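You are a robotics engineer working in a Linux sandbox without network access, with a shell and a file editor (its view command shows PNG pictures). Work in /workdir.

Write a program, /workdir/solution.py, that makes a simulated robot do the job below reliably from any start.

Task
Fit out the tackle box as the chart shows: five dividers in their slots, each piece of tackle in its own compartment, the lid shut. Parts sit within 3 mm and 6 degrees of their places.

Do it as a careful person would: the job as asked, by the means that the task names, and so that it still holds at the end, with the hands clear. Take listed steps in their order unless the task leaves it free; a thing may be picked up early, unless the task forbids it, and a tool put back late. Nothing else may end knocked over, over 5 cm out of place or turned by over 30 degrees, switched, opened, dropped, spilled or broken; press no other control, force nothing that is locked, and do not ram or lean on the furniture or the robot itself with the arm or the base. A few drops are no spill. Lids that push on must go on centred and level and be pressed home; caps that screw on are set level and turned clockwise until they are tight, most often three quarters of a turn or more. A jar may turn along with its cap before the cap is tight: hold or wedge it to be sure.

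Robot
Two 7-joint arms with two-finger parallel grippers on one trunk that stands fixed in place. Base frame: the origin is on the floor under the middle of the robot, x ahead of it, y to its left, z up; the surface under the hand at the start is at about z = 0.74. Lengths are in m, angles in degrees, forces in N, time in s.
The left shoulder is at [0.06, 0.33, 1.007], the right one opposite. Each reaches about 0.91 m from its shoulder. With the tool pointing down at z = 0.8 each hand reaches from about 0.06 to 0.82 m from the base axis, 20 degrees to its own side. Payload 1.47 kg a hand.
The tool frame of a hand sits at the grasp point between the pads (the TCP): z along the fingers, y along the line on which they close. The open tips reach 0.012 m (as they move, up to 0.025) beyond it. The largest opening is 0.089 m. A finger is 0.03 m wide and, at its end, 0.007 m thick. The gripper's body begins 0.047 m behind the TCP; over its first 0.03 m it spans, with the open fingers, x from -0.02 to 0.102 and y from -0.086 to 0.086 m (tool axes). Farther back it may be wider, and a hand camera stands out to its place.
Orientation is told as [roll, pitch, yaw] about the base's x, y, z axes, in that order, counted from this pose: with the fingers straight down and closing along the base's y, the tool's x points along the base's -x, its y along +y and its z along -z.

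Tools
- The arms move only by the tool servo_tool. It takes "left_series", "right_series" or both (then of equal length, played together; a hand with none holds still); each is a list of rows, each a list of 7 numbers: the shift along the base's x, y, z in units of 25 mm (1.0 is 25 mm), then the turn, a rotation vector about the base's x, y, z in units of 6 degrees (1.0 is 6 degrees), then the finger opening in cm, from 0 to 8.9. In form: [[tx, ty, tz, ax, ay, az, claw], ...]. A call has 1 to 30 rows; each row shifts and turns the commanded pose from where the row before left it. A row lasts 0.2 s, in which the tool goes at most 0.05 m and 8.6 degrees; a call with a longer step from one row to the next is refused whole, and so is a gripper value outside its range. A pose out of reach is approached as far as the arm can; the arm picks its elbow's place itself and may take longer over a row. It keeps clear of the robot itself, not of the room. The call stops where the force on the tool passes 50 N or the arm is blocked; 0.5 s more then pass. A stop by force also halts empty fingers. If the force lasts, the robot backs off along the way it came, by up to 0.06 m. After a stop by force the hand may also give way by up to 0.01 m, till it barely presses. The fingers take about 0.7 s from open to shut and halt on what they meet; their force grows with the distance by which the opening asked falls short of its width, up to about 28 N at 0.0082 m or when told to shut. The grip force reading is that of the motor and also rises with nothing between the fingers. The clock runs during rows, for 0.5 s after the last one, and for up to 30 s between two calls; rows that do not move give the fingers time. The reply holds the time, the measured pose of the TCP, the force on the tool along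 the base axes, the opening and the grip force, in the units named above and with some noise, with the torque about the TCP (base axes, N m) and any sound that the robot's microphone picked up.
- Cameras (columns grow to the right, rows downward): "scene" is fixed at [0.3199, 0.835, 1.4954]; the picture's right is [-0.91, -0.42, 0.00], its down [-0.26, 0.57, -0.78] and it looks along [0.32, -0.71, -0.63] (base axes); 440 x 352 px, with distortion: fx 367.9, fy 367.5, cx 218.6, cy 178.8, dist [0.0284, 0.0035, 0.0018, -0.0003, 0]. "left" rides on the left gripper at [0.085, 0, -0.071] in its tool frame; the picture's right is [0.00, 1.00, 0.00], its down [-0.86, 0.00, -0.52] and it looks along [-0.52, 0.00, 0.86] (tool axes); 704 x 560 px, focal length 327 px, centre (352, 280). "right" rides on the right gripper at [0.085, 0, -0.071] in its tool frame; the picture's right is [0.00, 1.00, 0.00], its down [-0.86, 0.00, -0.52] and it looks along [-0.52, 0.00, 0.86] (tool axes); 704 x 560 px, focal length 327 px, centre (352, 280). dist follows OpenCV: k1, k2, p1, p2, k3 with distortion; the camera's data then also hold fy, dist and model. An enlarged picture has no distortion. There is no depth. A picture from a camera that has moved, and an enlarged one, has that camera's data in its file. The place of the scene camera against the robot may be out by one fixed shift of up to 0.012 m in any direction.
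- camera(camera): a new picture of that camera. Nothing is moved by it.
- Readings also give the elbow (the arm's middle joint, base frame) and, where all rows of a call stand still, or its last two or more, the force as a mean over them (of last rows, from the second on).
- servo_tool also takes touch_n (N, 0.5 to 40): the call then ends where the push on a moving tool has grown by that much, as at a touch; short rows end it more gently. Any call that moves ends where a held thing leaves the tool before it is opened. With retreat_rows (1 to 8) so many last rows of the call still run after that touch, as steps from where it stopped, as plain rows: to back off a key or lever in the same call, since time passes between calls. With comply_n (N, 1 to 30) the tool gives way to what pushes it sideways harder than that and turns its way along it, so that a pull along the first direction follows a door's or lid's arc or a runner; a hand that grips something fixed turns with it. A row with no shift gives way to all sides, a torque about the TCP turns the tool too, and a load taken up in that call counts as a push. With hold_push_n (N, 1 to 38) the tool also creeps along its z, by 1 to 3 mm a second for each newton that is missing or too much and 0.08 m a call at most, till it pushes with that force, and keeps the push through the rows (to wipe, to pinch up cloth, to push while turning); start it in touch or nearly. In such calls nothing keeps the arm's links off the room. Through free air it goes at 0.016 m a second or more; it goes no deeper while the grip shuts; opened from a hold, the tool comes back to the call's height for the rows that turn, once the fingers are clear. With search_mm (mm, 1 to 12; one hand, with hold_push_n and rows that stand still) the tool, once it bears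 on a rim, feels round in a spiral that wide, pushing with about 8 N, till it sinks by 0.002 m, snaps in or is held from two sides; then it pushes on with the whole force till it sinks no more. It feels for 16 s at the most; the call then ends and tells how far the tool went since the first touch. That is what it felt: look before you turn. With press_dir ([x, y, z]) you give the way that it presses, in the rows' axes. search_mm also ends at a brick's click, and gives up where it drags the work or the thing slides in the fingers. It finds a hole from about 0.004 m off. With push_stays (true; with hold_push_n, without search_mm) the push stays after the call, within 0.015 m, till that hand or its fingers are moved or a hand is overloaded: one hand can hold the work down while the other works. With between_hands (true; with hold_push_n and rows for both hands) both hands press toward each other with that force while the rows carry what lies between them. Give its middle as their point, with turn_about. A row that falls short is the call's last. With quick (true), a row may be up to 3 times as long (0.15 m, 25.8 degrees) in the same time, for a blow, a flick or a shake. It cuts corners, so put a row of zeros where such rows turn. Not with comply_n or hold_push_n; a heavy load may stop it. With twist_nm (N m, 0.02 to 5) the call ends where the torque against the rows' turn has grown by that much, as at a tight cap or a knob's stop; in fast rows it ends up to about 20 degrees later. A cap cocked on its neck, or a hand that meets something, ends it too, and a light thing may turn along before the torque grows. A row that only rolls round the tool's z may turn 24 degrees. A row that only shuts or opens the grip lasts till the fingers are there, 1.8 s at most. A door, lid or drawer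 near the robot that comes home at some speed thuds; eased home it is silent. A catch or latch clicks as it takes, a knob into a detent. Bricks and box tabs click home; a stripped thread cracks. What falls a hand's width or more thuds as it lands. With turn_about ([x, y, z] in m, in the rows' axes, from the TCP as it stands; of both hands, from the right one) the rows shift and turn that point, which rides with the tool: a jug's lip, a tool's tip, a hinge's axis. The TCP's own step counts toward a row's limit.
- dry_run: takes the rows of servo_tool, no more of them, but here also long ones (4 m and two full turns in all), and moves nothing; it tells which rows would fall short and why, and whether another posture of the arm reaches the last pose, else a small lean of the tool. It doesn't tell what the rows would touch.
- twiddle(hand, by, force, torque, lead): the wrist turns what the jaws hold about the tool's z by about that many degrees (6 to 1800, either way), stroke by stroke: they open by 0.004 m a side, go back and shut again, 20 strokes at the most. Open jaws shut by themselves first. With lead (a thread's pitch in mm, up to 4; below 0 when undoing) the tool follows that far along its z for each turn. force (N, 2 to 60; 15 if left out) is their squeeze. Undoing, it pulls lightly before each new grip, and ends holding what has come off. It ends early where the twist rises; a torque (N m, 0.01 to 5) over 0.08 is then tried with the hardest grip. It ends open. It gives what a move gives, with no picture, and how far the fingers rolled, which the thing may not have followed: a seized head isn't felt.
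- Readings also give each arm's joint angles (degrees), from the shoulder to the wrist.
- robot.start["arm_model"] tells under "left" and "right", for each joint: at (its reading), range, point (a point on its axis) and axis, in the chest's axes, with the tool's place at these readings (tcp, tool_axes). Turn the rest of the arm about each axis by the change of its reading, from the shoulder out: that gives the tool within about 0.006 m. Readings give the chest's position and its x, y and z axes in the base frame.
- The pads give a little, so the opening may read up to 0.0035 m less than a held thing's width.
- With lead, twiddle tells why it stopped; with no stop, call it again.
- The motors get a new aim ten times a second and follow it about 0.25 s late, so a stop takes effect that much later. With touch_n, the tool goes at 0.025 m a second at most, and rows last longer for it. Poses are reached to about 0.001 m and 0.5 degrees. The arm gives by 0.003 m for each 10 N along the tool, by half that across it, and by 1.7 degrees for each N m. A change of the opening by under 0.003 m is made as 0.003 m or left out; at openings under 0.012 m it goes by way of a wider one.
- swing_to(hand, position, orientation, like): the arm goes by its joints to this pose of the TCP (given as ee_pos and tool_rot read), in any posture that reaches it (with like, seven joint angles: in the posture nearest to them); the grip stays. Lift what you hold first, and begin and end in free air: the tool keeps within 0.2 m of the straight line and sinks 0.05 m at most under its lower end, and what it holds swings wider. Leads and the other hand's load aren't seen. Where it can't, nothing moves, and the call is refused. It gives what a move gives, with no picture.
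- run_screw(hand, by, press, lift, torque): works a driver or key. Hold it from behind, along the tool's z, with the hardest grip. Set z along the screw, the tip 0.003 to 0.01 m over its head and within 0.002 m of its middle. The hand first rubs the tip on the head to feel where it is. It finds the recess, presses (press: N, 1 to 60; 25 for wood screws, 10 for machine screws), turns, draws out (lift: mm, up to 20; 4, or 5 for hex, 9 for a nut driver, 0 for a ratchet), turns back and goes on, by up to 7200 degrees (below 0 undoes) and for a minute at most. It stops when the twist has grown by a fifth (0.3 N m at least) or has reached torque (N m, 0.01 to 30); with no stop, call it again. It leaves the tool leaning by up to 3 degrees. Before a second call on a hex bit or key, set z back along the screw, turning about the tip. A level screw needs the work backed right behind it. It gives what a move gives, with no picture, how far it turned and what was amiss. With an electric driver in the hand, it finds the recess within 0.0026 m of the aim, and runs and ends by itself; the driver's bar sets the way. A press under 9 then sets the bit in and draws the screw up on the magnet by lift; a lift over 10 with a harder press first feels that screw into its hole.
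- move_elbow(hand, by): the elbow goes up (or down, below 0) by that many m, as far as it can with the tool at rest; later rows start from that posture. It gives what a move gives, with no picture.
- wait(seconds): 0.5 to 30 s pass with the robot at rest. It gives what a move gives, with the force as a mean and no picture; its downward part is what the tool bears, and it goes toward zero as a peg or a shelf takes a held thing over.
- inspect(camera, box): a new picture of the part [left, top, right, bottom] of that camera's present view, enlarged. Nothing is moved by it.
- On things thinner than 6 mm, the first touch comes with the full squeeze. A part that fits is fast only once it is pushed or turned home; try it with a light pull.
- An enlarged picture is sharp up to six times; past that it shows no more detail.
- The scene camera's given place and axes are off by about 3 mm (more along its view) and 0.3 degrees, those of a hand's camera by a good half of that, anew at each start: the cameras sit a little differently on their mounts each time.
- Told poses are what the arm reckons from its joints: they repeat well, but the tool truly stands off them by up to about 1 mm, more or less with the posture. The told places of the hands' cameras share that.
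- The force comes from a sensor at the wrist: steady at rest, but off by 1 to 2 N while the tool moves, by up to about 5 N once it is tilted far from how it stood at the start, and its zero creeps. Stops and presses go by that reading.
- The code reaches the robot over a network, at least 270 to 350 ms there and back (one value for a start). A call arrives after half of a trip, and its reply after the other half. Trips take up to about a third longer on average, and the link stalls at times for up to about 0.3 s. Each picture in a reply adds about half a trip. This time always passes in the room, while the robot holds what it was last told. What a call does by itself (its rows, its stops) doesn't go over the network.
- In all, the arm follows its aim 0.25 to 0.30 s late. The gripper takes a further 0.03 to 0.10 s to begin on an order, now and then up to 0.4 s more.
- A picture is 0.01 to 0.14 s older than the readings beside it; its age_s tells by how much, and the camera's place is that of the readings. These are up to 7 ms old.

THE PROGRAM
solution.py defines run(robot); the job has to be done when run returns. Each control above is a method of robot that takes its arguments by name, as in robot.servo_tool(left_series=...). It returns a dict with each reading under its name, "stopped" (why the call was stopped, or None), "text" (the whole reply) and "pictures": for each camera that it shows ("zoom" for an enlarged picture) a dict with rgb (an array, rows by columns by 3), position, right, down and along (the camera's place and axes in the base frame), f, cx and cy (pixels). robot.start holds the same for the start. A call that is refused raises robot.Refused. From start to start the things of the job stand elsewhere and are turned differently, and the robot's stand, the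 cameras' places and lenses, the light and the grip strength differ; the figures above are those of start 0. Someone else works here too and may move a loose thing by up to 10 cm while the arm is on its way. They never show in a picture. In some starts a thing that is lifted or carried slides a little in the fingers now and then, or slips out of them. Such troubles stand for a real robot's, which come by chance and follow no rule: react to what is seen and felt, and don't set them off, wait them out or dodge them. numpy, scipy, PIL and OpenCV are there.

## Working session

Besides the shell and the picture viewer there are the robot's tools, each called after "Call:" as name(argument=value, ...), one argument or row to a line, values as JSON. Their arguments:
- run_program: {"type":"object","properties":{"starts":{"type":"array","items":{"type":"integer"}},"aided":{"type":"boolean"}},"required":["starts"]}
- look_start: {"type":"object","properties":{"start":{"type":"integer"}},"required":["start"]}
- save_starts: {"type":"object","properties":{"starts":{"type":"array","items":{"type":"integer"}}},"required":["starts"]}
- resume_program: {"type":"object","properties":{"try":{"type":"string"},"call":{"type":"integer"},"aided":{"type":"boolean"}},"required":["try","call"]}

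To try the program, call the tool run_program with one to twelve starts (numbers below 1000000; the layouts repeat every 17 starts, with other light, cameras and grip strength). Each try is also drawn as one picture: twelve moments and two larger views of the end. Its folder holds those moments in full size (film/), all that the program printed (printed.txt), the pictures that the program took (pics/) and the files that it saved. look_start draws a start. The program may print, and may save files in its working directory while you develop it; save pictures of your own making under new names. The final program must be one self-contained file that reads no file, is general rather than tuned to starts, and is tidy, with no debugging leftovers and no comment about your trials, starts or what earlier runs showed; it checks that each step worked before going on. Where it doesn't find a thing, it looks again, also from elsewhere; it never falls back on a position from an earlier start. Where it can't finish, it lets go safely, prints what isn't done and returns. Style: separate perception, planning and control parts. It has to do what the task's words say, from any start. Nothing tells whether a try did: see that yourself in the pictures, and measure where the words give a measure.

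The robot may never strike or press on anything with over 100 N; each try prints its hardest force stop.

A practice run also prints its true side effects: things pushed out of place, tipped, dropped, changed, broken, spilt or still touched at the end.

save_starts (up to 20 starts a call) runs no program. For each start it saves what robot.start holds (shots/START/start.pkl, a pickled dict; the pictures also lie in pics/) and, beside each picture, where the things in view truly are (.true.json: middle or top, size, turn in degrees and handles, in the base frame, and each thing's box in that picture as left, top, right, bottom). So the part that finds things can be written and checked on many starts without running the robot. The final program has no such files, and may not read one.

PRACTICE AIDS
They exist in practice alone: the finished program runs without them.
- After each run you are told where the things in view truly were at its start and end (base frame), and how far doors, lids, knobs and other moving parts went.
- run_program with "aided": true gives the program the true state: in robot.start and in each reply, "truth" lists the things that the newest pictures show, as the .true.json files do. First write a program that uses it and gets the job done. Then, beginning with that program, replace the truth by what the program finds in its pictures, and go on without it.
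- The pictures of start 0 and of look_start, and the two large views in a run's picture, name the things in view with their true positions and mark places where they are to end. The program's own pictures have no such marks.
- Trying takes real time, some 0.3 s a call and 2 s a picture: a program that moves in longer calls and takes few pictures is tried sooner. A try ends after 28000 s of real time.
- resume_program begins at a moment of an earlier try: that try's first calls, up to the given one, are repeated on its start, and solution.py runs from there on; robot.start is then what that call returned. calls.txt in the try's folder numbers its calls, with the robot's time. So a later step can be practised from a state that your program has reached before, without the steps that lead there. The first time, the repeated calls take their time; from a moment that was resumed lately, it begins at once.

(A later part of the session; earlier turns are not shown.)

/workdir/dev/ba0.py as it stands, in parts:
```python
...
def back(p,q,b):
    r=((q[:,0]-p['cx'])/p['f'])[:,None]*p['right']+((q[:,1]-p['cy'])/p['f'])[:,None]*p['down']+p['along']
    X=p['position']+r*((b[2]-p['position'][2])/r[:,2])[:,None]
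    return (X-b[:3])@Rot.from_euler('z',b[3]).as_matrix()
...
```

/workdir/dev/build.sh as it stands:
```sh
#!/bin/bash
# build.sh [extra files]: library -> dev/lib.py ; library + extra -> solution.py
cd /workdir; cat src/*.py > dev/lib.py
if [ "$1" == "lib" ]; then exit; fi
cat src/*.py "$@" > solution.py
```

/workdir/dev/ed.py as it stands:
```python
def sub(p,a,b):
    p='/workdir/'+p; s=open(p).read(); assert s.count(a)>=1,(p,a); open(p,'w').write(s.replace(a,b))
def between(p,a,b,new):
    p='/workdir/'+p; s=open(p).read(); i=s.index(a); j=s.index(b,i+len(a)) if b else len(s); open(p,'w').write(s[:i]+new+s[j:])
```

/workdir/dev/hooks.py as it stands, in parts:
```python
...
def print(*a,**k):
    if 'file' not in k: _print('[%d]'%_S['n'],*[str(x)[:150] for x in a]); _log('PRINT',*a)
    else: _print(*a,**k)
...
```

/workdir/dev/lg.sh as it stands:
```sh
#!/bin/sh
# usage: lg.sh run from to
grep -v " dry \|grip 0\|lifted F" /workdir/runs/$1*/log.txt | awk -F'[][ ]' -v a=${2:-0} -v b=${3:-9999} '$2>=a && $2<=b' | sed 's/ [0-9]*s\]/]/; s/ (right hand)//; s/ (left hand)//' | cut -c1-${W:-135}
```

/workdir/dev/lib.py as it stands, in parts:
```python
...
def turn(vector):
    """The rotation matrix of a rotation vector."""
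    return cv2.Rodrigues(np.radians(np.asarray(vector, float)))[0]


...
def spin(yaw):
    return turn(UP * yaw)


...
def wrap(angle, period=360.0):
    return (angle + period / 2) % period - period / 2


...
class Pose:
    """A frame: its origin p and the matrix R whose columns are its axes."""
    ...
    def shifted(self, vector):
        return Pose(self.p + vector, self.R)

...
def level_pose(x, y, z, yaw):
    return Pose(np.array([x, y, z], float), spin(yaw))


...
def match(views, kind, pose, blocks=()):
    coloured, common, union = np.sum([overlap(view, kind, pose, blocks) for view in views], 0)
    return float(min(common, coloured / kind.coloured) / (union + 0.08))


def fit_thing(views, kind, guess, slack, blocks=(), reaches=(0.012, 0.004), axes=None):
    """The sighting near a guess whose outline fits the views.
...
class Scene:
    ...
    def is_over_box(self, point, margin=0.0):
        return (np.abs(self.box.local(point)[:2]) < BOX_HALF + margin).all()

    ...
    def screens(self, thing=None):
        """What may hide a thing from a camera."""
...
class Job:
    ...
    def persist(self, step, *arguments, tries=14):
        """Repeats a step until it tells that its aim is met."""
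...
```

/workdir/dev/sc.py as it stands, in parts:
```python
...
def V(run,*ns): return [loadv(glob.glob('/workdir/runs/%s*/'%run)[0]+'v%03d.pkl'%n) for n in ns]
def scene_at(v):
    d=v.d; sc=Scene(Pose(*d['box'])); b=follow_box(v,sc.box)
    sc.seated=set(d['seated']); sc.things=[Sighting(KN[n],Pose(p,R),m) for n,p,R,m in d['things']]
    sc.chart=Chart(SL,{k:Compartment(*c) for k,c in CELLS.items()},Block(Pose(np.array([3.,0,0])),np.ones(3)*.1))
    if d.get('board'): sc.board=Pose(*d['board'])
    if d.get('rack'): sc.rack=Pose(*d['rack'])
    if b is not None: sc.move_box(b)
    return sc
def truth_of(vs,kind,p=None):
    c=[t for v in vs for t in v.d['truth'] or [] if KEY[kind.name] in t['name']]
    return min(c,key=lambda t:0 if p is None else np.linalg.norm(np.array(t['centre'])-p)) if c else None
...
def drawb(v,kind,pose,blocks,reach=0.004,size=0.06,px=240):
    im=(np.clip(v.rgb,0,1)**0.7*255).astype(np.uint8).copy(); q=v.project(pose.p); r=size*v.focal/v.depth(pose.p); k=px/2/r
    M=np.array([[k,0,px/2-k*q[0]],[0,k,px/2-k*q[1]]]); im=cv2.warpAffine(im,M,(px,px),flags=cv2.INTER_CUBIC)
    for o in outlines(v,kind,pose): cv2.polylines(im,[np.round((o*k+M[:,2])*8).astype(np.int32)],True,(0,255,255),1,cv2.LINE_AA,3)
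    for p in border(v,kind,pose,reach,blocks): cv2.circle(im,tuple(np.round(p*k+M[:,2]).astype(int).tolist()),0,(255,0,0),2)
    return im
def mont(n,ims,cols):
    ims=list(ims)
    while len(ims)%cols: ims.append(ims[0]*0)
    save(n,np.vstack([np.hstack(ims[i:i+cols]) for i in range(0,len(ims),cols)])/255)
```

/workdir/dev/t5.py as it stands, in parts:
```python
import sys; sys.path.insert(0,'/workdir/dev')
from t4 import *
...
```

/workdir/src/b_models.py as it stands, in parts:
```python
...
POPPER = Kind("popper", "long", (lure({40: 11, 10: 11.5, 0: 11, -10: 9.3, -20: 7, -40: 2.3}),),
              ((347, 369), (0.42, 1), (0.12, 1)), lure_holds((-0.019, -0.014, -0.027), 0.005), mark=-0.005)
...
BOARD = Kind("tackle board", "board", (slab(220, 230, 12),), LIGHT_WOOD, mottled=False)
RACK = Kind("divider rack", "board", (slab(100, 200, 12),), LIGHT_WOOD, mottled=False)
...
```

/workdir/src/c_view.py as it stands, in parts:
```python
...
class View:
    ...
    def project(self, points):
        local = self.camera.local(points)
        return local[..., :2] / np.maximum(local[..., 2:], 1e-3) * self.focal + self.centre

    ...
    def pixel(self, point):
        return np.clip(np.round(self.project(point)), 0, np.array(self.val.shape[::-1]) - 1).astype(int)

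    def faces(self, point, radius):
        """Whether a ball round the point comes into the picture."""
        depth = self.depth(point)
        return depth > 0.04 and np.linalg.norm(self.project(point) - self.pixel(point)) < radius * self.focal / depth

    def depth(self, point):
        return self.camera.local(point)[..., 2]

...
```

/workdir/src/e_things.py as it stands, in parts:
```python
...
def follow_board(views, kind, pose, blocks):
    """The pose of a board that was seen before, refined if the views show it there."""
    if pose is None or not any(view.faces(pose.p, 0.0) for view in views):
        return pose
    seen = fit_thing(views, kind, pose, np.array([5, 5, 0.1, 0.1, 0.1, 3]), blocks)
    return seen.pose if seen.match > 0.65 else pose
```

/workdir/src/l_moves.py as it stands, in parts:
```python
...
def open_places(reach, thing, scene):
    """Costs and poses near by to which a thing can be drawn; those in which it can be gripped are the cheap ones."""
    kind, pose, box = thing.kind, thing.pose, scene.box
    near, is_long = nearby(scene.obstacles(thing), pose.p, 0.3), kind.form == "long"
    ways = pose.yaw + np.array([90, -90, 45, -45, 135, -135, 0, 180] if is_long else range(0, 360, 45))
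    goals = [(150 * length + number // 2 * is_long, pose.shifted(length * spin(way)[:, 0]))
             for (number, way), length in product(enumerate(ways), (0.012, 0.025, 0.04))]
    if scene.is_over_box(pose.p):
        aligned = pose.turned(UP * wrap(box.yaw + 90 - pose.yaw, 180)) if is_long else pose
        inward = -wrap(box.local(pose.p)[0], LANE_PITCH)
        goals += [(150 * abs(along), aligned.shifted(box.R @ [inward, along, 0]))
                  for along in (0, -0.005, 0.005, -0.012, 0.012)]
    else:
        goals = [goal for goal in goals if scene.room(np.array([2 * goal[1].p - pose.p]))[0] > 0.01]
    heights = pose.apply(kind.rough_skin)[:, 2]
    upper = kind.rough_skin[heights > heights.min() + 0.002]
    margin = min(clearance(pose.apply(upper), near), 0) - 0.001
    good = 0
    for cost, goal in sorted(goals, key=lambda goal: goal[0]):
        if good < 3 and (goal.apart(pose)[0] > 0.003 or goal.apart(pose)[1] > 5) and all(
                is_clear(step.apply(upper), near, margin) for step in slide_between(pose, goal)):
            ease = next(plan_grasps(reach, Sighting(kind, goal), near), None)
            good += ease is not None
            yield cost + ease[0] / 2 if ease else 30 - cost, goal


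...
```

```bash
cd /workdir && python3 - <<'E'
import sys; sys.path.insert(0,'/workdir/dev')
from ed import *
sub('src/c_view.py','''        depth = self.depth(point)
        return depth > 0.04 and np.linalg.norm(self.project(point) - self.pixel(point)) < radius * self.focal / depth
''','''        depth, outside = self.depth(point), np.linalg.norm(self.project(point) - self.pixel(point))
        return depth > 0.04 and outside < 1 + radius * self.focal / depth
''')
E
grep -n "faces(" src/*.py | cut -c1-150; dev/build.sh lib; python3 dev/t_seat.py 033_start27 033_start29 033_start31 032_start20 032_start25 032_start26 031_start21 031_start22 031_start23 031_start24
cat > dev/t_a.py <<'E'
from t_drop import *
def f(a):
    run,n=a; v=V(run,n)[0]; sc=scene_at(v); out=[]
    for kind,pose,name in ((RACK,sc.rack,'divider board'),(BOARD,sc.board,'tackle board')):
        t=[t for t in v.d['truth'] if t['name']==name]
        if pose is None or not t or not v.faces(pose.p,0.): continue
        s=fit_thing([v], kind, pose, np.array([5, 5, 0.1, 0.1, 0.1, 3]), sc.screens())
        e=lambda p:'%.0f/%.0f'%(1000*np.linalg.norm((p.p-t[0]['centre'])[:2]),abs(wrap(p.yaw-t[0]['yaw']-90,90)))
        out.append('%s%d m%.2f %s>%s'%(name[0],n,s.match,e(pose),e(s.pose)))
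    return out
for run in sys.argv[1:]:
    jobs=[(run,int(m[1])) for l in open('runs/%s/log.txt'%run) for m in [re.match(r'\[(\d+) \d+s\] (confirm|inspect)',l)] if m]
    with mp.Pool(2) as p: print(run,' | '.join(sum(p.map(f,jobs),[])))
E
python3 dev/t_a.py 032_start26 033_start27 032_start20 031_start23
```

```text
src/b_models.py:210:    def faces(self):
src/c_view.py:68:    def faces(self, point, radius):
src/e_things.py:125:    values, views = np.zeros(6), [view for view in views if view.faces(guess.p, kind.half.max())]
src/e_things.py:298:    facing = [view for view in views if view.faces(thing.pose.p, 0.0)]
src/e_things.py:382:        facing = [view for view in views if view.faces(known.p, kind.half.max())]
src/e_things.py:389:    if pose is None or not any(view.faces(pose.p, 0.0) for view in views):
Counter({(True, True): 333, (False, False): 135})
[]
032_start26 d45 m0.90 2/0>0/0 | d71 m0.90 0/0>2/1 | d90 m0.90 1/0>1/0 | d111 m0.92 1/0>2/0 | d117 m0.92 1/0>1/0 | d123 m0.92 1/0>2/0 | d144 m0.92 9/9>2/0 | d150 m0.85 9/9>2/0 | d153 m0.92 9/9>2/0 | d180 m0.00 10/9>10/9 | d200 m0.86 10/9>1/0 | t206 m0.90 1/0>1/1 | t209 m0.90 1/0>1/0 | d229 m0.00 10/9>10/9 | d235 m0.00 10/9>10/9 | t235 m0.89 1/0>1/1 | t238 m0.73 1/0>1/0 | d259 m0.88 10/9>2/0 | t265 m0.89 1/0>1/0 | t268 m0.87 1/0>1/1 | t280 m0.84 1/0>0/0 | t283 m0.90 1/0>0/0 | t305 m0.89 1/0>1/0 | t308 m0.88 1/0>1/0 | d328 m0.50 65/1>64/2 | t334 m0.82 1/0>1/0 | t337 m0.91 1/0>1/0 | t364 m0.87 1/0>2/0 | d391 m0.70 65/1>60/0 | d406 m0.59 65/1>64/0 | d436 m0.53 65/1>65/0 | t442 m0.88 1/0>1/1
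033_start27 d50 m0.90 1/0>0/0 | d71 m0.90 1/0>0/0 | d90 m0.92 1/0>0/0 | d111 m0.92 1/0>1/0 | d122 m0.92 1/0>1/0 | d125 m0.92 1/0>0/0 | d152 m0.91 1/0>1/0 | d180 m0.85 0/0>1/0 | d189 m0.88 0/0>2/0 | d195 m0.91 0/0>2/0 | t207 m0.85 2/1>3/1 | d233 m0.00 0/0>0/0 | t233 m0.87 2/1>2/1 | t236 m0.91 2/1>2/1 | t248 m0.82 2/1>3/1 | t251 m0.88 2/1>3/1 | d271 m0.00 0/0>0/0 | d277 m0.00 0/0>0/0 | t277 m0.92 2/1>1/1 | t281 m0.76 2/1>1/0 | t293 m0.92 2/1>2/1 | t296 m0.91 2/1>2/1 | d324 m0.85 0/0>2/0 | t349 m0.81 2/1>4/1 | t380 m0.90 2/1>2/1 | t415 m0.51 2/1>1/1 | t418 m0.91 2/1>1/1 | t439 m0.70 2/1>3/1 | t445 m0.77 2/1>1/1 | t448 m0.90 2/1>1/1 | d469 m0.88 0/0>3/1 | t476 m0.91 2/1>2/0 | t482 m0.84 2/1>0/1 | t508 m0.90 2/1>4/1 | t511 m0.87 2/1>4/1
032_start20 d48 m0.90 1/0>1/0 | d69 m0.90 1/0>1/0 | d88 m0.92 1/0>2/0 | d109 m0.92 1/0>1/0 | d130 m0.92 1/0>1/0 | t152 m0.82 3/0>3/0 | t159 m0.79 3/0>1/0 | t189 m0.84 3/0>1/0 | t195 m0.89 3/0>1/0 | d222 m0.00 1/0>1/0 | t222 m0.87 3/0>1/0 | t226 m0.75 3/0>0/0 | t260 m0.88 3/0>1/0 | t294 m0.91 3/0>2/0 | d297 m0.00 1/0>1/0 | t297 m0.89 3/0>1/0 | t309 m0.88 3/0>1/1 | t312 m0.89 3/0>1/0 | t351 m0.85 2/0>3/0 | t354 m0.85 2/0>3/0 | d375 m0.90 1/0>1/0 | t386 m0.83 2/0>2/0 | t412 m0.85 2/0>2/0 | t418 m0.85 2/0>1/0
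031_start23 d44 m0.90 1/0>1/0 | d65 m0.90 1/0>1/0 | d84 m0.92 2/0>1/0 | d105 m0.92 2/0>1/0 | d126 m0.92 2/0>1/0 | t154 m0.84 1/0>1/0 | t162 m0.90 1/0>1/0 | d182 m0.47 2/0>2/1 | t188 m0.84 1/0>1/0 | t191 m0.77 1/0>1/0 | d212 m0.86 2/0>2/1 | d219 m0.00 2/0>2/0 | t219 m0.70 1/0>1/1 | d225 m0.00 2/0>2/0 | t225 m0.90 1/0>1/0 | t228 m0.89 1/0>1/0 | t255 m0.89 1/0>3/0 | t261 m0.90 1/0>1/0 | t264 m0.81 1/0>1/0 | d282 m0.85 2/0>3/0 | t290 m0.77 1/0>1/0 | t294 m0.86 1/0>2/0 | d314 m0.76 2/0>3/1 | t319 m0.89 1/0>1/0 | d335 m0.86 2/0>3/0 | d342 m0.61 2/0>2/0 | d390 m0.63 2/0>3/0 | d419 m0.00 2/0>2/0 | t419 m0.89 1/0>4/1 | d462 m0.89 2/0>1/0
```

```bash
cd /workdir && python3 - <<'E'
import sys; sys.path.insert(0,'/workdir/dev')
from ed import *
sub('src/e_things.py','return seen.pose if seen.match > 0.65 else pose','return seen.pose if seen.match > 0.78 else pose')
sub('src/l_moves.py','''    goals = [(150 * length + number // 2 * is_long, pose.shifted(length * spin(way)[:, 0]))
             for (number, way), length in product(enumerate(ways), (0.012, 0.025, 0.04))]
''','''    best = 0.04 if is_long and not scene.is_over_box(pose.p) else 0.0  # After a short draw, a lure just rolls back.
    goals = [(150 * abs(length - best) + number // 2 * is_long, pose.shifted(length * spin(way)[:, 0]))
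             for (number, way), length in product(enumerate(ways), (0.012, 0.025, 0.04))]
''')
E
cat > dev/x35.py <<'E'
def _main(job):
    job.persist(job.get_ready,tries=2)
    job.persist(job.pack,POPPER,False,tries=6)
E
dev/build.sh lib; dev/build.sh dev/hooks.py dev/x35.py
```

```text
(no output)
```

Call:
run_program(
  starts=[11,28],
  aided=true,
)

```text
start 11: the program ran to its end; ended at 512 s after 199 calls; force stops 0; side effects: none; picture: runs/034_start11/film.png
truly, at the start (base frame, m): tackle box middle [0.638, -0.003, 0.758], turned -93.0 degrees; yellow divider middle [0.605, 0.333, 0.767], turned -91.0 degrees; yellow divider middle [0.604, 0.293, 0.767], turned -91.0 degrees; yellow divider middle [0.604, 0.253, 0.767], turned -91.0 degrees; yellow divider middle [0.603, 0.213, 0.767], turned -91.0 degrees; yellow divider middle [0.602, 0.173, 0.767], turned -91.0 degrees; green minnow lure middle [0.463, -0.209, 0.748], turned 131.0 degrees; pink pencil lure middle [0.614, -0.234, 0.76], turned -96.0 degrees; orange crank lure middle [0.591, -0.351, 0.76], turned -96.0 degrees; red popper lure middle [0.763, -0.297, 0.748], turned -96.0 degrees; bell sinker middle [0.644, -0.358, 0.763], turned -96.0 degrees; purple bead tub middle [0.448, -0.291, 0.751], turned -151.0 degrees; white float middle [0.486, -0.133, 0.748], turned 177.0 degrees; blue leader spool middle [0.736, -0.415, 0.758], turned 115.0 degrees; tackle board middle [0.633, -0.286, 0.75], turned -96.0 degrees; tackle box lid middle [0.772, -0.009, 0.847], turned to 125.0 degrees (shut 0.0, open 125.0)
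truly, at the end (base frame, m): tackle box middle [0.638, -0.003, 0.758], turned -93.0 degrees; yellow divider middle [0.605, 0.333, 0.767], turned -91.0 degrees; yellow divider middle [0.604, 0.293, 0.767], turned -91.0 degrees; yellow divider middle [0.604, 0.253, 0.767], turned -91.0 degrees; yellow divider middle [0.603, 0.213, 0.767], turned -91.0 degrees; yellow divider middle [0.602, 0.173, 0.767], turned -91.0 degrees; green minnow lure middle [0.463, -0.209, 0.748], turned 131.0 degrees; pink pencil lure middle [0.614, -0.234, 0.76], turned -96.0 degrees; orange crank lure middle [0.591, -0.351, 0.76], turned -96.0 degrees; red popper lure middle [0.777, -0.3, 0.751], turned -94.0 degrees; bell sinker middle [0.644, -0.358, 0.763], turned -96.0 degrees; purple bead tub middle [0.448, -0.291, 0.751], turned -151.0 degrees; white float middle [0.486, -0.133, 0.748], turned 177.0 degrees; blue leader spool middle [0.736, -0.415, 0.758], turned 115.0 degrees; divider board middle [0.604, 0.253, 0.75], turned -91.0 degrees; tackle board middle [0.633, -0.286, 0.75], turned -96.0 degrees
truly, parts that move: tackle box lid turns from 0 (shut) to 125 (open) degrees: 125 at the start, 125 to 125 on the way, 125 at the end
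[57] drag popper True 3 806,-286,827 y83 l15 8s
[99] Setback: the popper has moved.
[124] Setback: the popper has moved.
[149] Setback: the popper has moved.
[176] Setback: the popper has moved.
[193] Setback: the popper has moved.
END min -218,-272,-3 y-136 t0 | pen -66,-175,9 y-3 t0 | cra -29,-426,9 y-3 t0 | pop 154,-270,-0 y-1 t90 | sin 25,-259,8 t0 | bea -121,-392,-3 t0 | flo -91,-157,-4 y-90 t19 | lea 173,-330,7 t31 lid []
[199] Not done: the divider in lane 1, slot 1; the divider in lane 1, slot 4; the divider in lane 2, slot 2; the divider in lane 2, slot 5; the divider in l
calls 199 t 512.1 real 309

start 28: the program ran to its end; ended at 503 s after 211 calls; force stops 0; side effects: none; picture: runs/034_start28/film.png
truly, at the start (base frame, m): tackle box middle [0.638, -0.003, 0.758], turned -93.0 degrees; yellow divider middle [0.605, 0.333, 0.767], turned -91.0 degrees; yellow divider middle [0.604, 0.293, 0.767], turned -91.0 degrees; yellow divider middle [0.604, 0.253, 0.767], turned -91.0 degrees; yellow divider middle [0.603, 0.213, 0.767], turned -91.0 degrees; yellow divider middle [0.602, 0.173, 0.767], turned -91.0 degrees; green minnow lure middle [0.463, -0.209, 0.748], turned 131.0 degrees; pink pencil lure middle [0.614, -0.234, 0.76], turned -96.0 degrees; orange crank lure middle [0.591, -0.351, 0.76], turned -96.0 degrees; red popper lure middle [0.763, -0.297, 0.748], turned -96.0 degrees; bell sinker middle [0.644, -0.358, 0.763], turned -96.0 degrees; purple bead tub middle [0.448, -0.291, 0.751], turned -151.0 degrees; white float middle [0.486, -0.133, 0.748], turned 177.0 degrees; blue leader spool middle [0.736, -0.415, 0.758], turned 115.0 degrees; divider board middle [0.604, 0.253, 0.75], turned -91.0 degrees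; tackle board middle [0.633, -0.286, 0.75], turned -96.0 degrees
truly, at the end (base frame, m): tackle box middle [0.638, -0.003, 0.758], turned -93.0 degrees; yellow divider middle [0.605, 0.333, 0.767], turned -91.0 degrees; yellow divider middle [0.604, 0.293, 0.767], turned -91.0 degrees; yellow divider middle [0.604, 0.253, 0.767], turned -91.0 degrees; yellow divider middle [0.603, 0.213, 0.767], turned -91.0 degrees; yellow divider middle [0.602, 0.173, 0.767], turned -91.0 degrees; green minnow lure middle [0.463, -0.209, 0.748], turned 131.0 degrees; pink pencil lure middle [0.614, -0.234, 0.76], turned -96.0 degrees; orange crank lure middle [0.591, -0.351, 0.76], turned -96.0 degrees; red popper lure middle [0.634, -0.02, 0.755], turned -88.0 degrees; bell sinker middle [0.644, -0.358, 0.763], turned -96.0 degrees; purple bead tub middle [0.448, -0.291, 0.751], turned -151.0 degrees; white float middle [0.486, -0.133, 0.748], turned 177.0 degrees; blue leader spool middle [0.736, -0.415, 0.758], turned 115.0 degrees; divider board middle [0.604, 0.253, 0.75], turned -91.0 degrees; tackle board middle [0.633, -0.286, 0.75], turned -96.0 degrees
truly, parts that move: tackle box lid turns from 0 (shut) to 125 (open) degrees: 125 at the start, 125 to 125 on the way, 125 at the end
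[58] drag popper True 3 807,-285,826 y84 l15 8s
[72] Setback: the popper has moved.
[87] Setback: the popper has moved.
[111] Setback: the popper has moved.
[206] Setback: the popper wasn't found.
END min -218,-272,-3 y-136 t0 | pen -66,-175,9 y-3 t0 | cra -29,-426,9 y-3 t0 | pop -3,2,4 y5 t90 | sin 25,-259,8 t0 | bea -121,-392,-3 t0 | flo -91,-157,-4 y-90 t19 | lea 173,-330,7 t31 lid []
[211] Not done: the divider in lane 1, slot 1; the divider in lane 1, slot 4; the divider in lane 2, slot 2; the divider in lane 2, slot 5; the divider in l
calls 211 t 502.9 real 311
```

```bash
cd /workdir && W=150 dev/lg.sh 034_start11 56 130;  W=150 dev/lg.sh 034_start28 58 175 | grep -v "choose.*None"; cat > dev/t_a.py <<'E'
from t_drop import *
ims=[]
for run,ns in (('034_start11',(93,96,99)),('034_start28',(61,64,72))):
    have=sorted(int(os.path.basename(x)[1:4]) for x in glob.glob('runs/%s/v???.pkl'%run))
    vs=V(run,*[n for n in have if n>57][:6]); sc=scene_at(vs[-1]); t=truth_of(vs,POPPER); p=level_pose(*t['centre'],t['yaw']+180)@Pose(R=turn([90,0,0]))
    ims+=[drawb(v,POPPER,p,sc.screens(),px=280,size=.055) for v in vs]
mont('dev/a.png',ims,6)
E
python3 dev/t_a.py
```

```text
[57] PRINT drag popper True 3 806,-286,827 y83 l15 8s
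[70] inspect False popper m0.00 err -2,-1,5 yaw -3 tilt 1/90  []
[81] survey right False pop 0.79 board 634,-286,746 rack 604,252,746
[90] inspect True popper m0.57 err -163,79,9 yaw 178 tilt 0/90  [87, 90]
[92] unwound right -21,-29,-2,139,-1,70,-163
[96] choose popper 9s right 620,-221,791 y89 l53 open 41/22.6 -> 635,-17,799 y-91 l45 drop 12 shift 0
[99] confirm False m0.57 err -163,79,9 yaw 178 tilt 0/90
[99] PRINT Setback: the popper has moved.
[110] survey right False min 0.90 pen 0.89 cra 0.89 pop 0.79 sin 0.77 bea 0.86 flo 0.79 lea 0.72 board 633,-286,746 rack 604,252,746
[119] inspect True popper m0.55 err -162,80,9 yaw 178 tilt 0/90  [116, 119]
[119] choose popper 2s None
[122] choose popper 5s right 615,-215,785 y84 l16 open 41/23.0 -> 500,-6,773 y-93 l16 drop 0 shift 0
[124] confirm False m0.55 err -162,80,9 yaw 178 tilt 0/90
[124] PRINT Setback: the popper has moved.
[58] PRINT drag popper True 3 807,-285,826 y84 l15 8s
[64] inspect True popper m0.56 err -1,-0,-3 yaw 0 tilt 0/90  [61, 64]
[66] unwound right -21,-30,-2,139,-1,70,-163
[70] choose popper 7s right 772,-342,767 y-95 l0 open 28/10.4 -> 634,-63,771 y-93 l0 drop 0 shift 0
[72] confirm False m0.56 err -1,-0,-3 yaw 0 tilt 0/90
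[72] PRINT Setback: the popper has moved.
[84] inspect True popper m0.74 err 0,-0,-3 yaw -1 tilt 0/90  [81, 84]
[85] choose popper 1s right 768,-342,768 y84 l10 open 15/10.3 -> 633,-63,772 y87 l3 drop 0 shift 0
[87] confirm False m0.74 err 0,-0,-3 yaw -1 tilt 0/90
[87] PRINT Setback: the popper has moved.
[98] survey right False min 0.91 pen 0.91 cra 0.91 pop 0.89 sin 0.79 bea 0.89 flo 0.85 lea 0.91 board 633,-286,746 rack 602,254,746
[105] inspect True popper m0.76 err 1,-1,-3 yaw -2 tilt 0/90  [101, 105]
[108] unwound right -21,-29,-2,139,-1,70,-163
[109] choose popper 6s right 769,-340,770 y-98 l13 open 15/10.3 -> 633,-61,774 y-93 l9 drop 0 shift 0
[111] confirm False m0.76 err 1,-1,-3 yaw -2 tilt 0/90
[111] PRINT Setback: the popper has moved.
[123] inspect True popper m0.72 err 1,-0,-3 yaw -1 tilt 0/90  [120, 123]
[124] choose popper 1s right 769,-336,771 y82 l19 open 15/10.3 -> 633,-58,776 y87 l16 drop 0 shift 0
[126] confirm True m0.65 err 1,-0,-3 yaw -1 tilt 0/90
[131] picked gap 0.0108
[137] in_hand False err 2,-2,-3 yaw -3 tilt 7/97 moved 0.0mm 0.0deg gap 0.0108
[138] let go 634,-57,776 y87 l16 drop -0 F [-0.2, 0.5, 0.8]
[151] survey right False min 0.91 pen 0.91 cra 0.91 sin 0.79 bea 0.89 flo 0.85 lea 0.92 board 633,-286,746 rack 602,254,746
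[161] survey right False  board 633,-286,746 rack 602,254,746
```

View /workdir/dev/a.png

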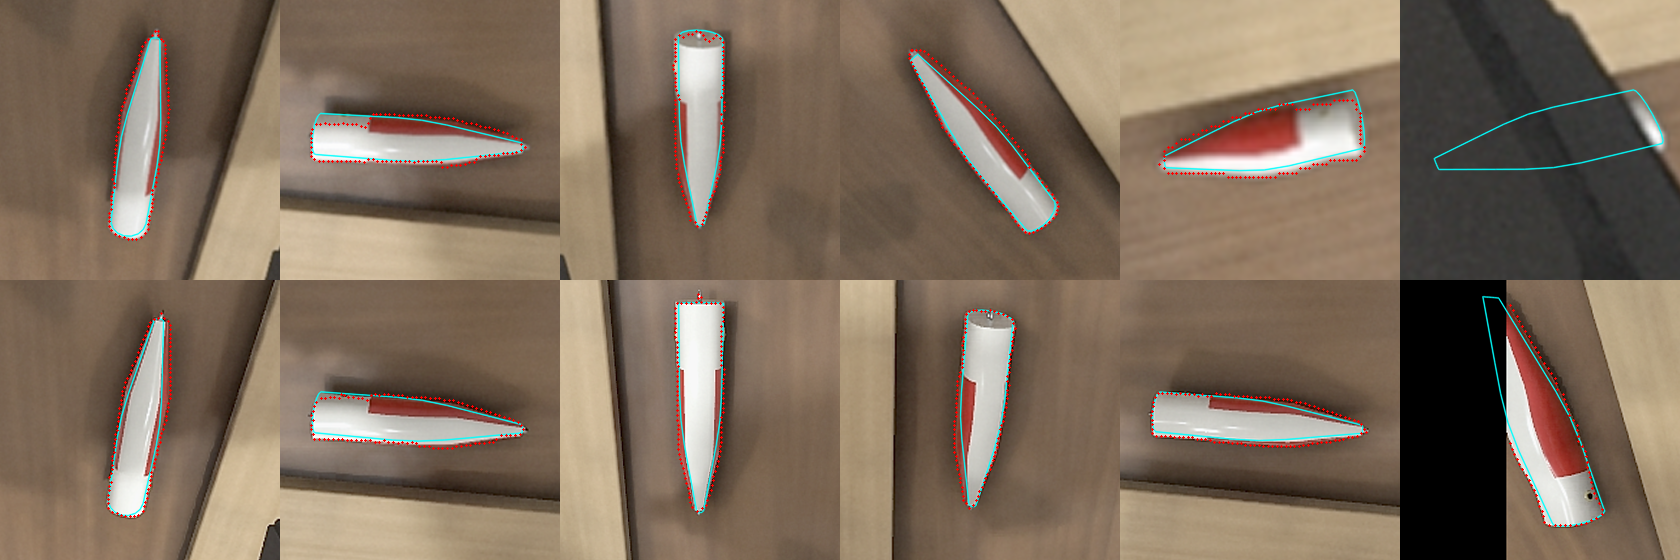

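```bash
cd /workdir && wc -l src/*.py && cat src/a_head.py src/b_models.py
```

```text
   126 src/a_head.py
   295 src/b_models.py
    86 src/c_view.py
   145 src/d_box.py
   392 src/e_things.py
   127 src/f_chart.py
   109 src/j_plan.py
   452 src/k_scene.py
   140 src/l_moves.py
   213 src/m_control.py
   287 src/n_scout.py
   199 src/p_handle.py
   197 src/q_job.py
  2768 total
"""Fits out a tackle box as its chart shows: dividers, then tackle, then the lid.

The file has six parts: geometry, the models of the things, perception, planning, control, and the job itself.
Lengths are in metres and angles in degrees.
"""
import heapq
from collections import Counter
from dataclasses import dataclass, field, replace
from functools import cached_property, lru_cache, partial
from itertools import islice, product, takewhile

import cv2
import numpy as np
from scipy import ndimage
from scipy.optimize import least_squares, linear_sum_assignment
from scipy.spatial import ConvexHull
from scipy.spatial.transform import Rotation

# ======================================================================================================================
# Geometry
# ======================================================================================================================

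UP = np.array([0.0, 0.0, 1.0])
FINGERS_DOWN = np.diag([-1.0, 1.0, -1.0])


def turn(vector):
    """The rotation matrix of a rotation vector."""
    return cv2.Rodrigues(np.radians(np.asarray(vector, float)))[0]


def turn_vector(matrix):
    return Rotation.from_matrix(matrix).as_rotvec(degrees=True)


def spin(yaw):
    return turn(UP * yaw)


def unit(vector):
    return np.asarray(vector, float) / np.linalg.norm(vector)


def wrap(angle, period=360.0):
    return (angle + period / 2) % period - period / 2


def cross(a, b):
    return np.array([a[1] * b[2] - a[2] * b[1], a[2] * b[0] - a[0] * b[2], a[0] * b[1] - a[1] * b[0]])


def angle_between(a, b):
    return float(np.degrees(np.arctan2(np.linalg.norm(cross(a, b)), np.dot(a, b))))


def heading(vector):
    return float(np.degrees(np.arctan2(vector[1], vector[0])))


def swing(source, target):
    """The shortest rotation vector that takes one direction to another."""
    axis = cross(source, target)
    return axis / max(np.linalg.norm(axis), 1e-12) * angle_between(source, target)


def grid(*axes):
    return np.stack(np.meshgrid(*axes, indexing="ij"), -1).reshape(-1, len(axes))


@dataclass(frozen=True, eq=False)
class Pose:
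    """A frame: its origin p and the matrix R whose columns are its axes."""
    p: np.ndarray = field(default_factory=lambda: np.zeros(3))
    R: np.ndarray = field(default_factory=lambda: np.eye(3))

    def __matmul__(self, other):
        return Pose(self.p + self.R @ other.p, self.R @ other.R)

    def inverse(self):
        return Pose(-self.R.T @ self.p, self.R.T)

    def apply(self, points):
        return np.asarray(points, float) @ self.R.T + self.p

    def local(self, points):
        return (np.asarray(points, float) - self.p) @ self.R

    def shifted(self, vector):
        return Pose(self.p + vector, self.R)

    def turned(self, vector):
        """Turned about its own origin by a rotation vector given in the base's axes."""
        return Pose(self.p, turn(vector) @ self.R)

    def raised(self, height):
        return self.shifted(UP * height)

    def at_height(self, z):
        return self.raised(z - self.p[2])

    def turned_about(self, point, vector):
        return Pose(point + turn(vector) @ (self.p - point), turn(vector) @ self.R)

    def apart(self, other):
        """The distance and the angle between two poses."""
        return float(np.linalg.norm(self.p - other.p)), float(np.linalg.norm(turn_vector(self.R @ other.R.T)))

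    @property
    def yaw(self):
        return heading(self.R[:, 0])


def level_pose(x, y, z, yaw):
    return Pose(np.array([x, y, z], float), spin(yaw))


def tool_pose(position, yaw=0.0, pitch=0.0, roll=0.0):
    """A tool pose with the fingers down; a positive pitch swings the finger tips toward the hand camera's side."""
    return Pose(np.array(position, float), spin(yaw) @ turn([0, pitch, 0]) @ turn([roll, 0, 0]) @ FINGERS_DOWN)


def lean_and_yaw(matrix):
    """Splits a tool's orientation into a yaw of the upright tool and a lean (a rotation vector) after it."""
    lean = swing(-UP, matrix[:, 2])
    return lean, heading((turn(-lean) @ matrix @ FINGERS_DOWN)[:, 0])


# ======================================================================================================================
# Models of the things and of the hand
# ======================================================================================================================

TABLE_Z = 0.74
WORK_AREA = np.array([[0.15, -0.75], [0.92, 0.6]])

# The box's frame lies in the middle of its rim, x toward the hinge and y to the left.
BOX_HALF = np.array([0.0825, 0.116])
BOX_HEIGHT = 0.036
WALL = 0.003
LANES, SLOTS = 3, 5
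LANE_PITCH = (2 * BOX_HALF[0] - WALL) / LANES
SLOT_PITCH = 2 * (BOX_HALF[1] - WALL) / (SLOTS + 1)
RIM_Z = TABLE_Z + BOX_HEIGHT
FLOOR_Z = TABLE_Z + 0.0035


def lane_x(lane):
    """Lanes count from the front."""
    return (lane - (LANES - 1) / 2) * LANE_PITCH


def slot_y(slot):
    """Slots count from 1 at the left; 0 and SLOTS + 1 are the end walls."""
    return ((SLOTS + 1) / 2 - slot) * SLOT_PITCH


WIDE_OPEN = 0.0888
CAMERA = Pose(np.array([0.085, 0.0, -0.071]), turn([0, -31.1, 0]) @ spin(90))


def tip_reach(gap):
    """How far the finger tips stand out beyond the TCP; they swing on links."""
    return float(np.sqrt(0.055 ** 2 - (gap / 2 - 0.009) ** 2)) - 0.0299


@dataclass(frozen=True, eq=False)
class Block:
    """A cuboid: the pose of its middle and its half sizes."""
    pose: Pose
    half: np.ndarray

    @staticmethod
    def spanning(low, high, frame=Pose()):
        low, high = np.array(low, float), np.array(high, float)
        return Block(frame @ Pose((low + high) / 2), np.abs(high - low) / 2)

    def moved(self, frame):
        return Block(frame @ self.pose, self.half)

    def distance(self, points):
        """How far one point, or each of a list of points, lies outside the block; below 0 inside it."""
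        excess = np.ascontiguousarray((np.abs(self.pose.local(points)) - self.half).T)
        return np.sqrt((np.maximum(excess, 0) ** 2).sum(0)) + np.minimum(excess.max(0), 0)

    def entry(self, origin, rays):
        """After how many of its lengths each ray from the origin enters the block; infinite where it misses."""
        start, along = self.pose.local(origin), rays @ self.pose.R + 1e-12
        first, second = (-self.half - start) / along, (self.half - start) / along
        near, far = np.minimum(first, second).max(-1), np.maximum(first, second).min(-1)
        return np.where((near <= far) & (near > 0), near, np.inf)

    def grown(self, margin):
        return Block(self.pose, self.half + margin)

    def corners(self):
        return self.pose.apply(grid([-1, 1], [-1, 1], [-1, 1]) * self.half)

    def surface(self, spacing):
        points = grid(*(np.linspace(-1, 1, int(np.ceil(2 * half / spacing)) + 1) for half in self.half))
        return self.pose.apply(points[np.abs(points).max(1) > 0.999] * self.half)


PAD_HALF = 0.015


def finger_blocks(gap):
    """The fingers in the tool frame: a plate with a narrower bar on its back, which tapers toward the tip."""
    tip, pad = tip_reach(gap), gap / 2
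    layers = ((PAD_HALF, 0, 0.0075, 0), (0.009, 0.0075, 0.01, 0.0015), (0.009, 0.01, 0.0137, 0.006))
    return [Block.spanning((-width, side * (pad + inner), tip - low), (width, side * (pad + outer), tip - 0.044))
            for side in (-1, 1) for width, inner, outer, low in layers]


def body_blocks(gap):
    """The rest of the hand in the tool frame: links, housing, wrist and camera."""
    tip, pad, elbow = tip_reach(gap), gap / 2, 0.054 + 0.37 * gap
    blocks = [Block.spanning((-0.027, -0.054, -0.045), (0.027, 0.054, -0.080)),
              Block.spanning((-0.057, -0.050, -0.080), (0.045, 0.050, -0.150)),
              Block.spanning((-0.050, -0.050, -0.150), (0.050, 0.050, -0.290)),
              Block.spanning((0.045, -0.016, -0.064), (0.104, 0.016, -0.125))]
    for side in (-1, 1):
        blocks += [Block.spanning((-0.015, side * pad, tip - 0.039), (0.015, side * (pad + 0.018), tip - 0.070)),
                   Block.spanning((-0.009, side * pad, tip - 0.049), (0.009, side * (pad + 0.028), tip - 0.070)),
                   Block.spanning((-0.008, side * pad, tip - 0.057), (0.008, side * (pad + 0.038), tip - 0.080)),
                   Block.spanning((-0.008, side * 0.04, tip - 0.066), (0.008, side * elbow, tip - 0.095))]
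    return blocks


def hand_blocks(tool, gap):
    return [block.moved(tool) for block in finger_blocks(gap) + body_blocks(gap)]


def floor_block(box):
    return Block.spanning((*-BOX_HALF, -BOX_HEIGHT), (*BOX_HALF, FLOOR_Z - RIM_Z), box)


def wall_blocks(box):
    x, y = BOX_HALF
    spans = [((middle - WALL / 2, -y, -BOX_HEIGHT), (middle + WALL / 2, y, 0))
             for middle in lane_x(np.arange(LANES + 1) - 0.5)]
    spans += [((-x, side * y, -BOX_HEIGHT), (x, side * (y - WALL), 0)) for side in (-1, 1)]
    return [Block.spanning(low, high, box) for low, high in spans]


def rib_blocks(box):
    """The pairs of ribs that form the slots."""
    return [Block(box @ Pose(np.array([x, y, -BOX_HEIGHT / 2 - 0.001])), np.array([0.0045, 0.004, BOX_HEIGHT / 2]))
            for x, y in grid(lane_x(np.arange(LANES + 1) - 0.5), slot_y(np.arange(1, SLOTS + 1)))]


LID_OPEN = 125.0
HINGE = np.array([0.084, 0.0, 0.001])
LID_LENGTH, TAB_END = 0.167, 0.180


def lid_frame(box, angle):
    """The lid's frame: the origin on the hinge, the lid along -x."""
    return box @ Pose(HINGE, turn([0, angle, 0]))


def lid_blocks(box, angle=LID_OPEN):
    frame = lid_frame(box, angle)
    return [Block.spanning((0, -BOX_HALF[1], -0.001), (-LID_LENGTH, BOX_HALF[1], 0.003), frame),
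            Block.spanning((-LID_LENGTH, -0.02, -0.001), (-TAB_END, 0.02, 0.004), frame)]


def spindle(profile, flatness=1.0):
    """Points on a body along x, from its half widths in mm at places along it."""
    angles = np.linspace(0, 2 * np.pi, 16, endpoint=False)
    return np.array([(x, width * np.cos(angle), flatness * width * np.sin(angle))
                     for x, width in profile.items() for angle in angles]) / 1000


def drum(profile):
    """Points on a body round z, from its radii in mm at heights along it."""
    angles = np.linspace(0, 2 * np.pi, 32, endpoint=False)
    return np.array([(radius * np.cos(angle), radius * np.sin(angle), z)
                     for z, radius in profile.items() for angle in angles]) / 1000


def slab(*size):
    return grid([-1, 1], [-1, 1], [-1, 1]) * size / 2000


def lure(profile):
    return spindle(profile, 8 / max(profile.values()))


@dataclass(frozen=True)
class Hold:
    """A place for the pads on a thing, with a cost for choosing it.

    The finger tips reach past the thing's middle by the bite. Lengthwise the pads are centred on the place or, with a
    side of -1 or 1, begin there and lie wholly on that side of it.
    """
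    bite: float
    place: float = 0.0
    side: int = 0
    cost: float = 0.0


def lure_holds(tails, waist):
    """Fingers fit into a lane only round a lure's thin tail; its waist serves for moving it on the table."""
    return (*(Hold(0.006, place, -1, cost) for place, cost in zip(tails, (0, 1, 8))), Hold(0.0055, waist, 0, 3))


@dataclass(frozen=True, eq=False)
class Kind:
    """A kind of thing: its convex parts, and the ranges of hue, saturation and value of its own colour.

    A long thing has x toward its head or its white stem, a round one z along its axis, a plate y through its faces.
    A mottled thing shows its own colour on at least the coloured share of its outline, round the mark along its x.
    It lies at the pitch. The glare is its colour where it mirrors a lamp. An eye is given by its place along x, how far
    to either side it may show, and the colour of its ring.
    """
    name: str
    form: str
    parts: tuple
    colour: tuple
    holds: tuple = ()
    mottled: bool = True
    coloured: float = 0.3
    mark: float = 0.0
    pitch: float = 0.0
    glare: tuple = None
    eye: tuple = None

    @cached_property
    def points(self):
        return np.concatenate(self.parts)

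    @cached_property
    def half(self):
        return np.abs(self.points).max(0)

    @cached_property
    def faces(self):
        return [np.unique(ConvexHull(part).equations.round(6), axis=0) for part in self.parts]

    @cached_property
    def skin(self):
        """Points about a millimetre apart along all of the thing's edges."""
        edges = [part[[face[corner - 1], face[corner]]] for part in self.parts for face in ConvexHull(part).simplices
                 for corner in range(3)]
        points = np.concatenate([np.linspace(*edge, int(np.linalg.norm(edge[1] - edge[0]) / 0.001) + 2)
                                 for edge in edges])
        return points[np.unique(points.round(3), axis=0, return_index=True)[1]]

    @cached_property
    def rough_skin(self):
        return self.skin[np.unique(np.round(self.skin / 0.004), axis=0, return_index=True)[1]]

    def resting(self, pose, z):
        """The pose at that height at which the thing's lowest point lies on the level z."""
        return pose.raised(z - pose.apply(self.points)[:, 2].min())


MINNOW = Kind("minnow", "long", (lure({45: 2, 38: 5.5, 30: 8.3, 20: 9.9, 10: 10.2, 0: 9.6, -10: 8.2, -45: 2}),),
              ((100, 150), (0.3, 1), (0.12, 1)), lure_holds((-0.02, -0.014, -0.029), 0.008))
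PENCIL = Kind("pencil", "long",
              (lure({46: 2.5, 38: 5.5, 28: 8, 15: 9.6, 0: 10.5, -12: 10.2, -24: 8.6, -35: 6.1, -46: 2}),),
              ((300, 345), (0.16, 1), (0.15, 1)),
              (*lure_holds((-0.022, -0.027, -0.034), -0.003), Hold(0.006, 0.022, 1, 1)),
              eye=(0.034, 0.003, ((15, 75), (0.08, 0.6), (0.1, 1))))
CRANK = Kind("crank", "long", (lure({25: 2, 21: 7.5, 15: 10.8, 8: 12.3, 1: 12.5, -8: 11, -17: 7.5, -29: 2}),),
             ((19, 31), (0.62, 1), (0.2, 1)), lure_holds((-0.007, -0.0095, -0.017), 0.002),
             glare=((22, 38), (0.54, 1), (0.88, 1)), eye=(0.015, 0.006, ((35, 75), (0.15, 0.55), (0.1, 1))))
POPPER = Kind("popper", "long", (lure({40: 11, 10: 11.5, 0: 11, -10: 9.3, -20: 7, -40: 2.3}),),
              ((347, 369), (0.42, 1), (0.12, 1)), lure_holds((-0.019, -0.014, -0.027), 0.005), mark=-0.005)
FLOAT = Kind("float", "long", (spindle({27: 1.3, 10: 4.8, -2: 7.5, -10: 8.8, -15: 8.8, -22: 6, -26: 2}),
                               spindle({50: 1.3, 20: 1.3}), spindle({-20: 2, -50: 2})),
             ((6, 20), (0.58, 1), (0.2, 1)),
             (Hold(0.0055, -0.002), Hold(0.0055, -0.009, 0, 0.5), Hold(0.0055, 0.004, 1, 4), Hold(0.0035, 0.013, 1, 8)),
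             coloured=0.12, mark=-0.026, pitch=7.0)
SINKER = Kind("sinker", "round", (drum({-11.5: 9, -3: 11.15, 1: 10.4, 6: 8, 11: 3.5}),),
              ((0, 360), (0, 0.17), (0.1, 0.62)), (Hold(0.0058),), coloured=0.4)
TUB = Kind("bead tub", "round", (drum({-11: 12, 5.5: 12}), drum({5.5: 13, 11: 13})), ((240, 290), (0.3, 1), (0.08, 1)),
           (Hold(-0.0062, cost=1), Hold(0.002)), coloured=0.2)
SPOOL = Kind("leader spool", "round", (drum({-8: 21, 8: 21}),), ((200, 235), (0.35, 1), (0.1, 1)), (Hold(0.002),))
SNUG = (SINKER, CRANK)  # The fingers that hold these fill a lane from wall to wall.
TACKLE = (MINNOW, PENCIL, CRANK, POPPER, SINKER, TUB, FLOAT, SPOOL)

DIVIDER = Kind("divider", "plate", (slab(50, 3, 31),), ((30, 50), (0.54, 1), (0.1, 1)), (Hold(0.001),), mottled=False,
               glare=((38, 55), (0.4, 1), (0.75, 1)))
SHINING_EDGE = ((36, 66), (0.12, 1), (0.6, 1))
DIVIDER_COUNT = 5
DRAWING_HALF = np.array([0.1125, 0.16])
TABLE_WOOD = ((14, 30), (0.12, 0.65), (0.12, 1))
LIGHT_WOOD = ((30, 45), (0.15, 1), (0.15, 1))
BOARD = Kind("tackle board", "board", (slab(220, 230, 12),), LIGHT_WOOD, mottled=False)
RACK = Kind("divider rack", "board", (slab(100, 200, 12),), LIGHT_WOOD, mottled=False)
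BOARD_Z = TABLE_Z + 2 * BOARD.half[2]

TABLE = Block.spanning((0.1, -1.5, 0), (1.5, 1.5, TABLE_Z))
RACK_PITCH, RAIL_HEIGHT = 0.04, 0.008


def board_blocks(board):
    """The tackle board with the rails and pegs of its cradle."""
    top = BOARD.half[2]
    return ([Block(board, BOARD.half)]
            + [Block.spanning((x - 0.002, 0.029, top), (x + 0.002, 0.053, top + 0.005), board) for x in (0.018, 0.038)]
            + [Block.spanning((0.022, y - 0.003, top), (0.036, y + 0.003, top + 0.007), board) for y in (0.007, 0.09)])


def rack_places(rack):
    """The poses in which dividers stand in the rack."""
    return [rack @ Pose(np.array([0, RACK_PITCH * (place - (DIVIDER_COUNT - 1) / 2), RACK.half[2] + DIVIDER.half[2]]))
            for place in range(DIVIDER_COUNT)]


def rack_blocks(rack):
    """The rack with a pair of rails at each place."""
    low = -DIVIDER.half[2]
    return [Block(rack, RACK.half)] + [
        Block.spanning((-0.029, side * 0.0025, low), (0.029, side * 0.0065, low + RAIL_HEIGHT), place)
        for place in rack_places(rack) for side in (-1, 1)]


def divider_seat(box, lane, slot):
    return box @ Pose(np.array([lane_x(lane), slot_y(slot), FLOOR_Z - RIM_Z + DIVIDER.half[2]]))
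```

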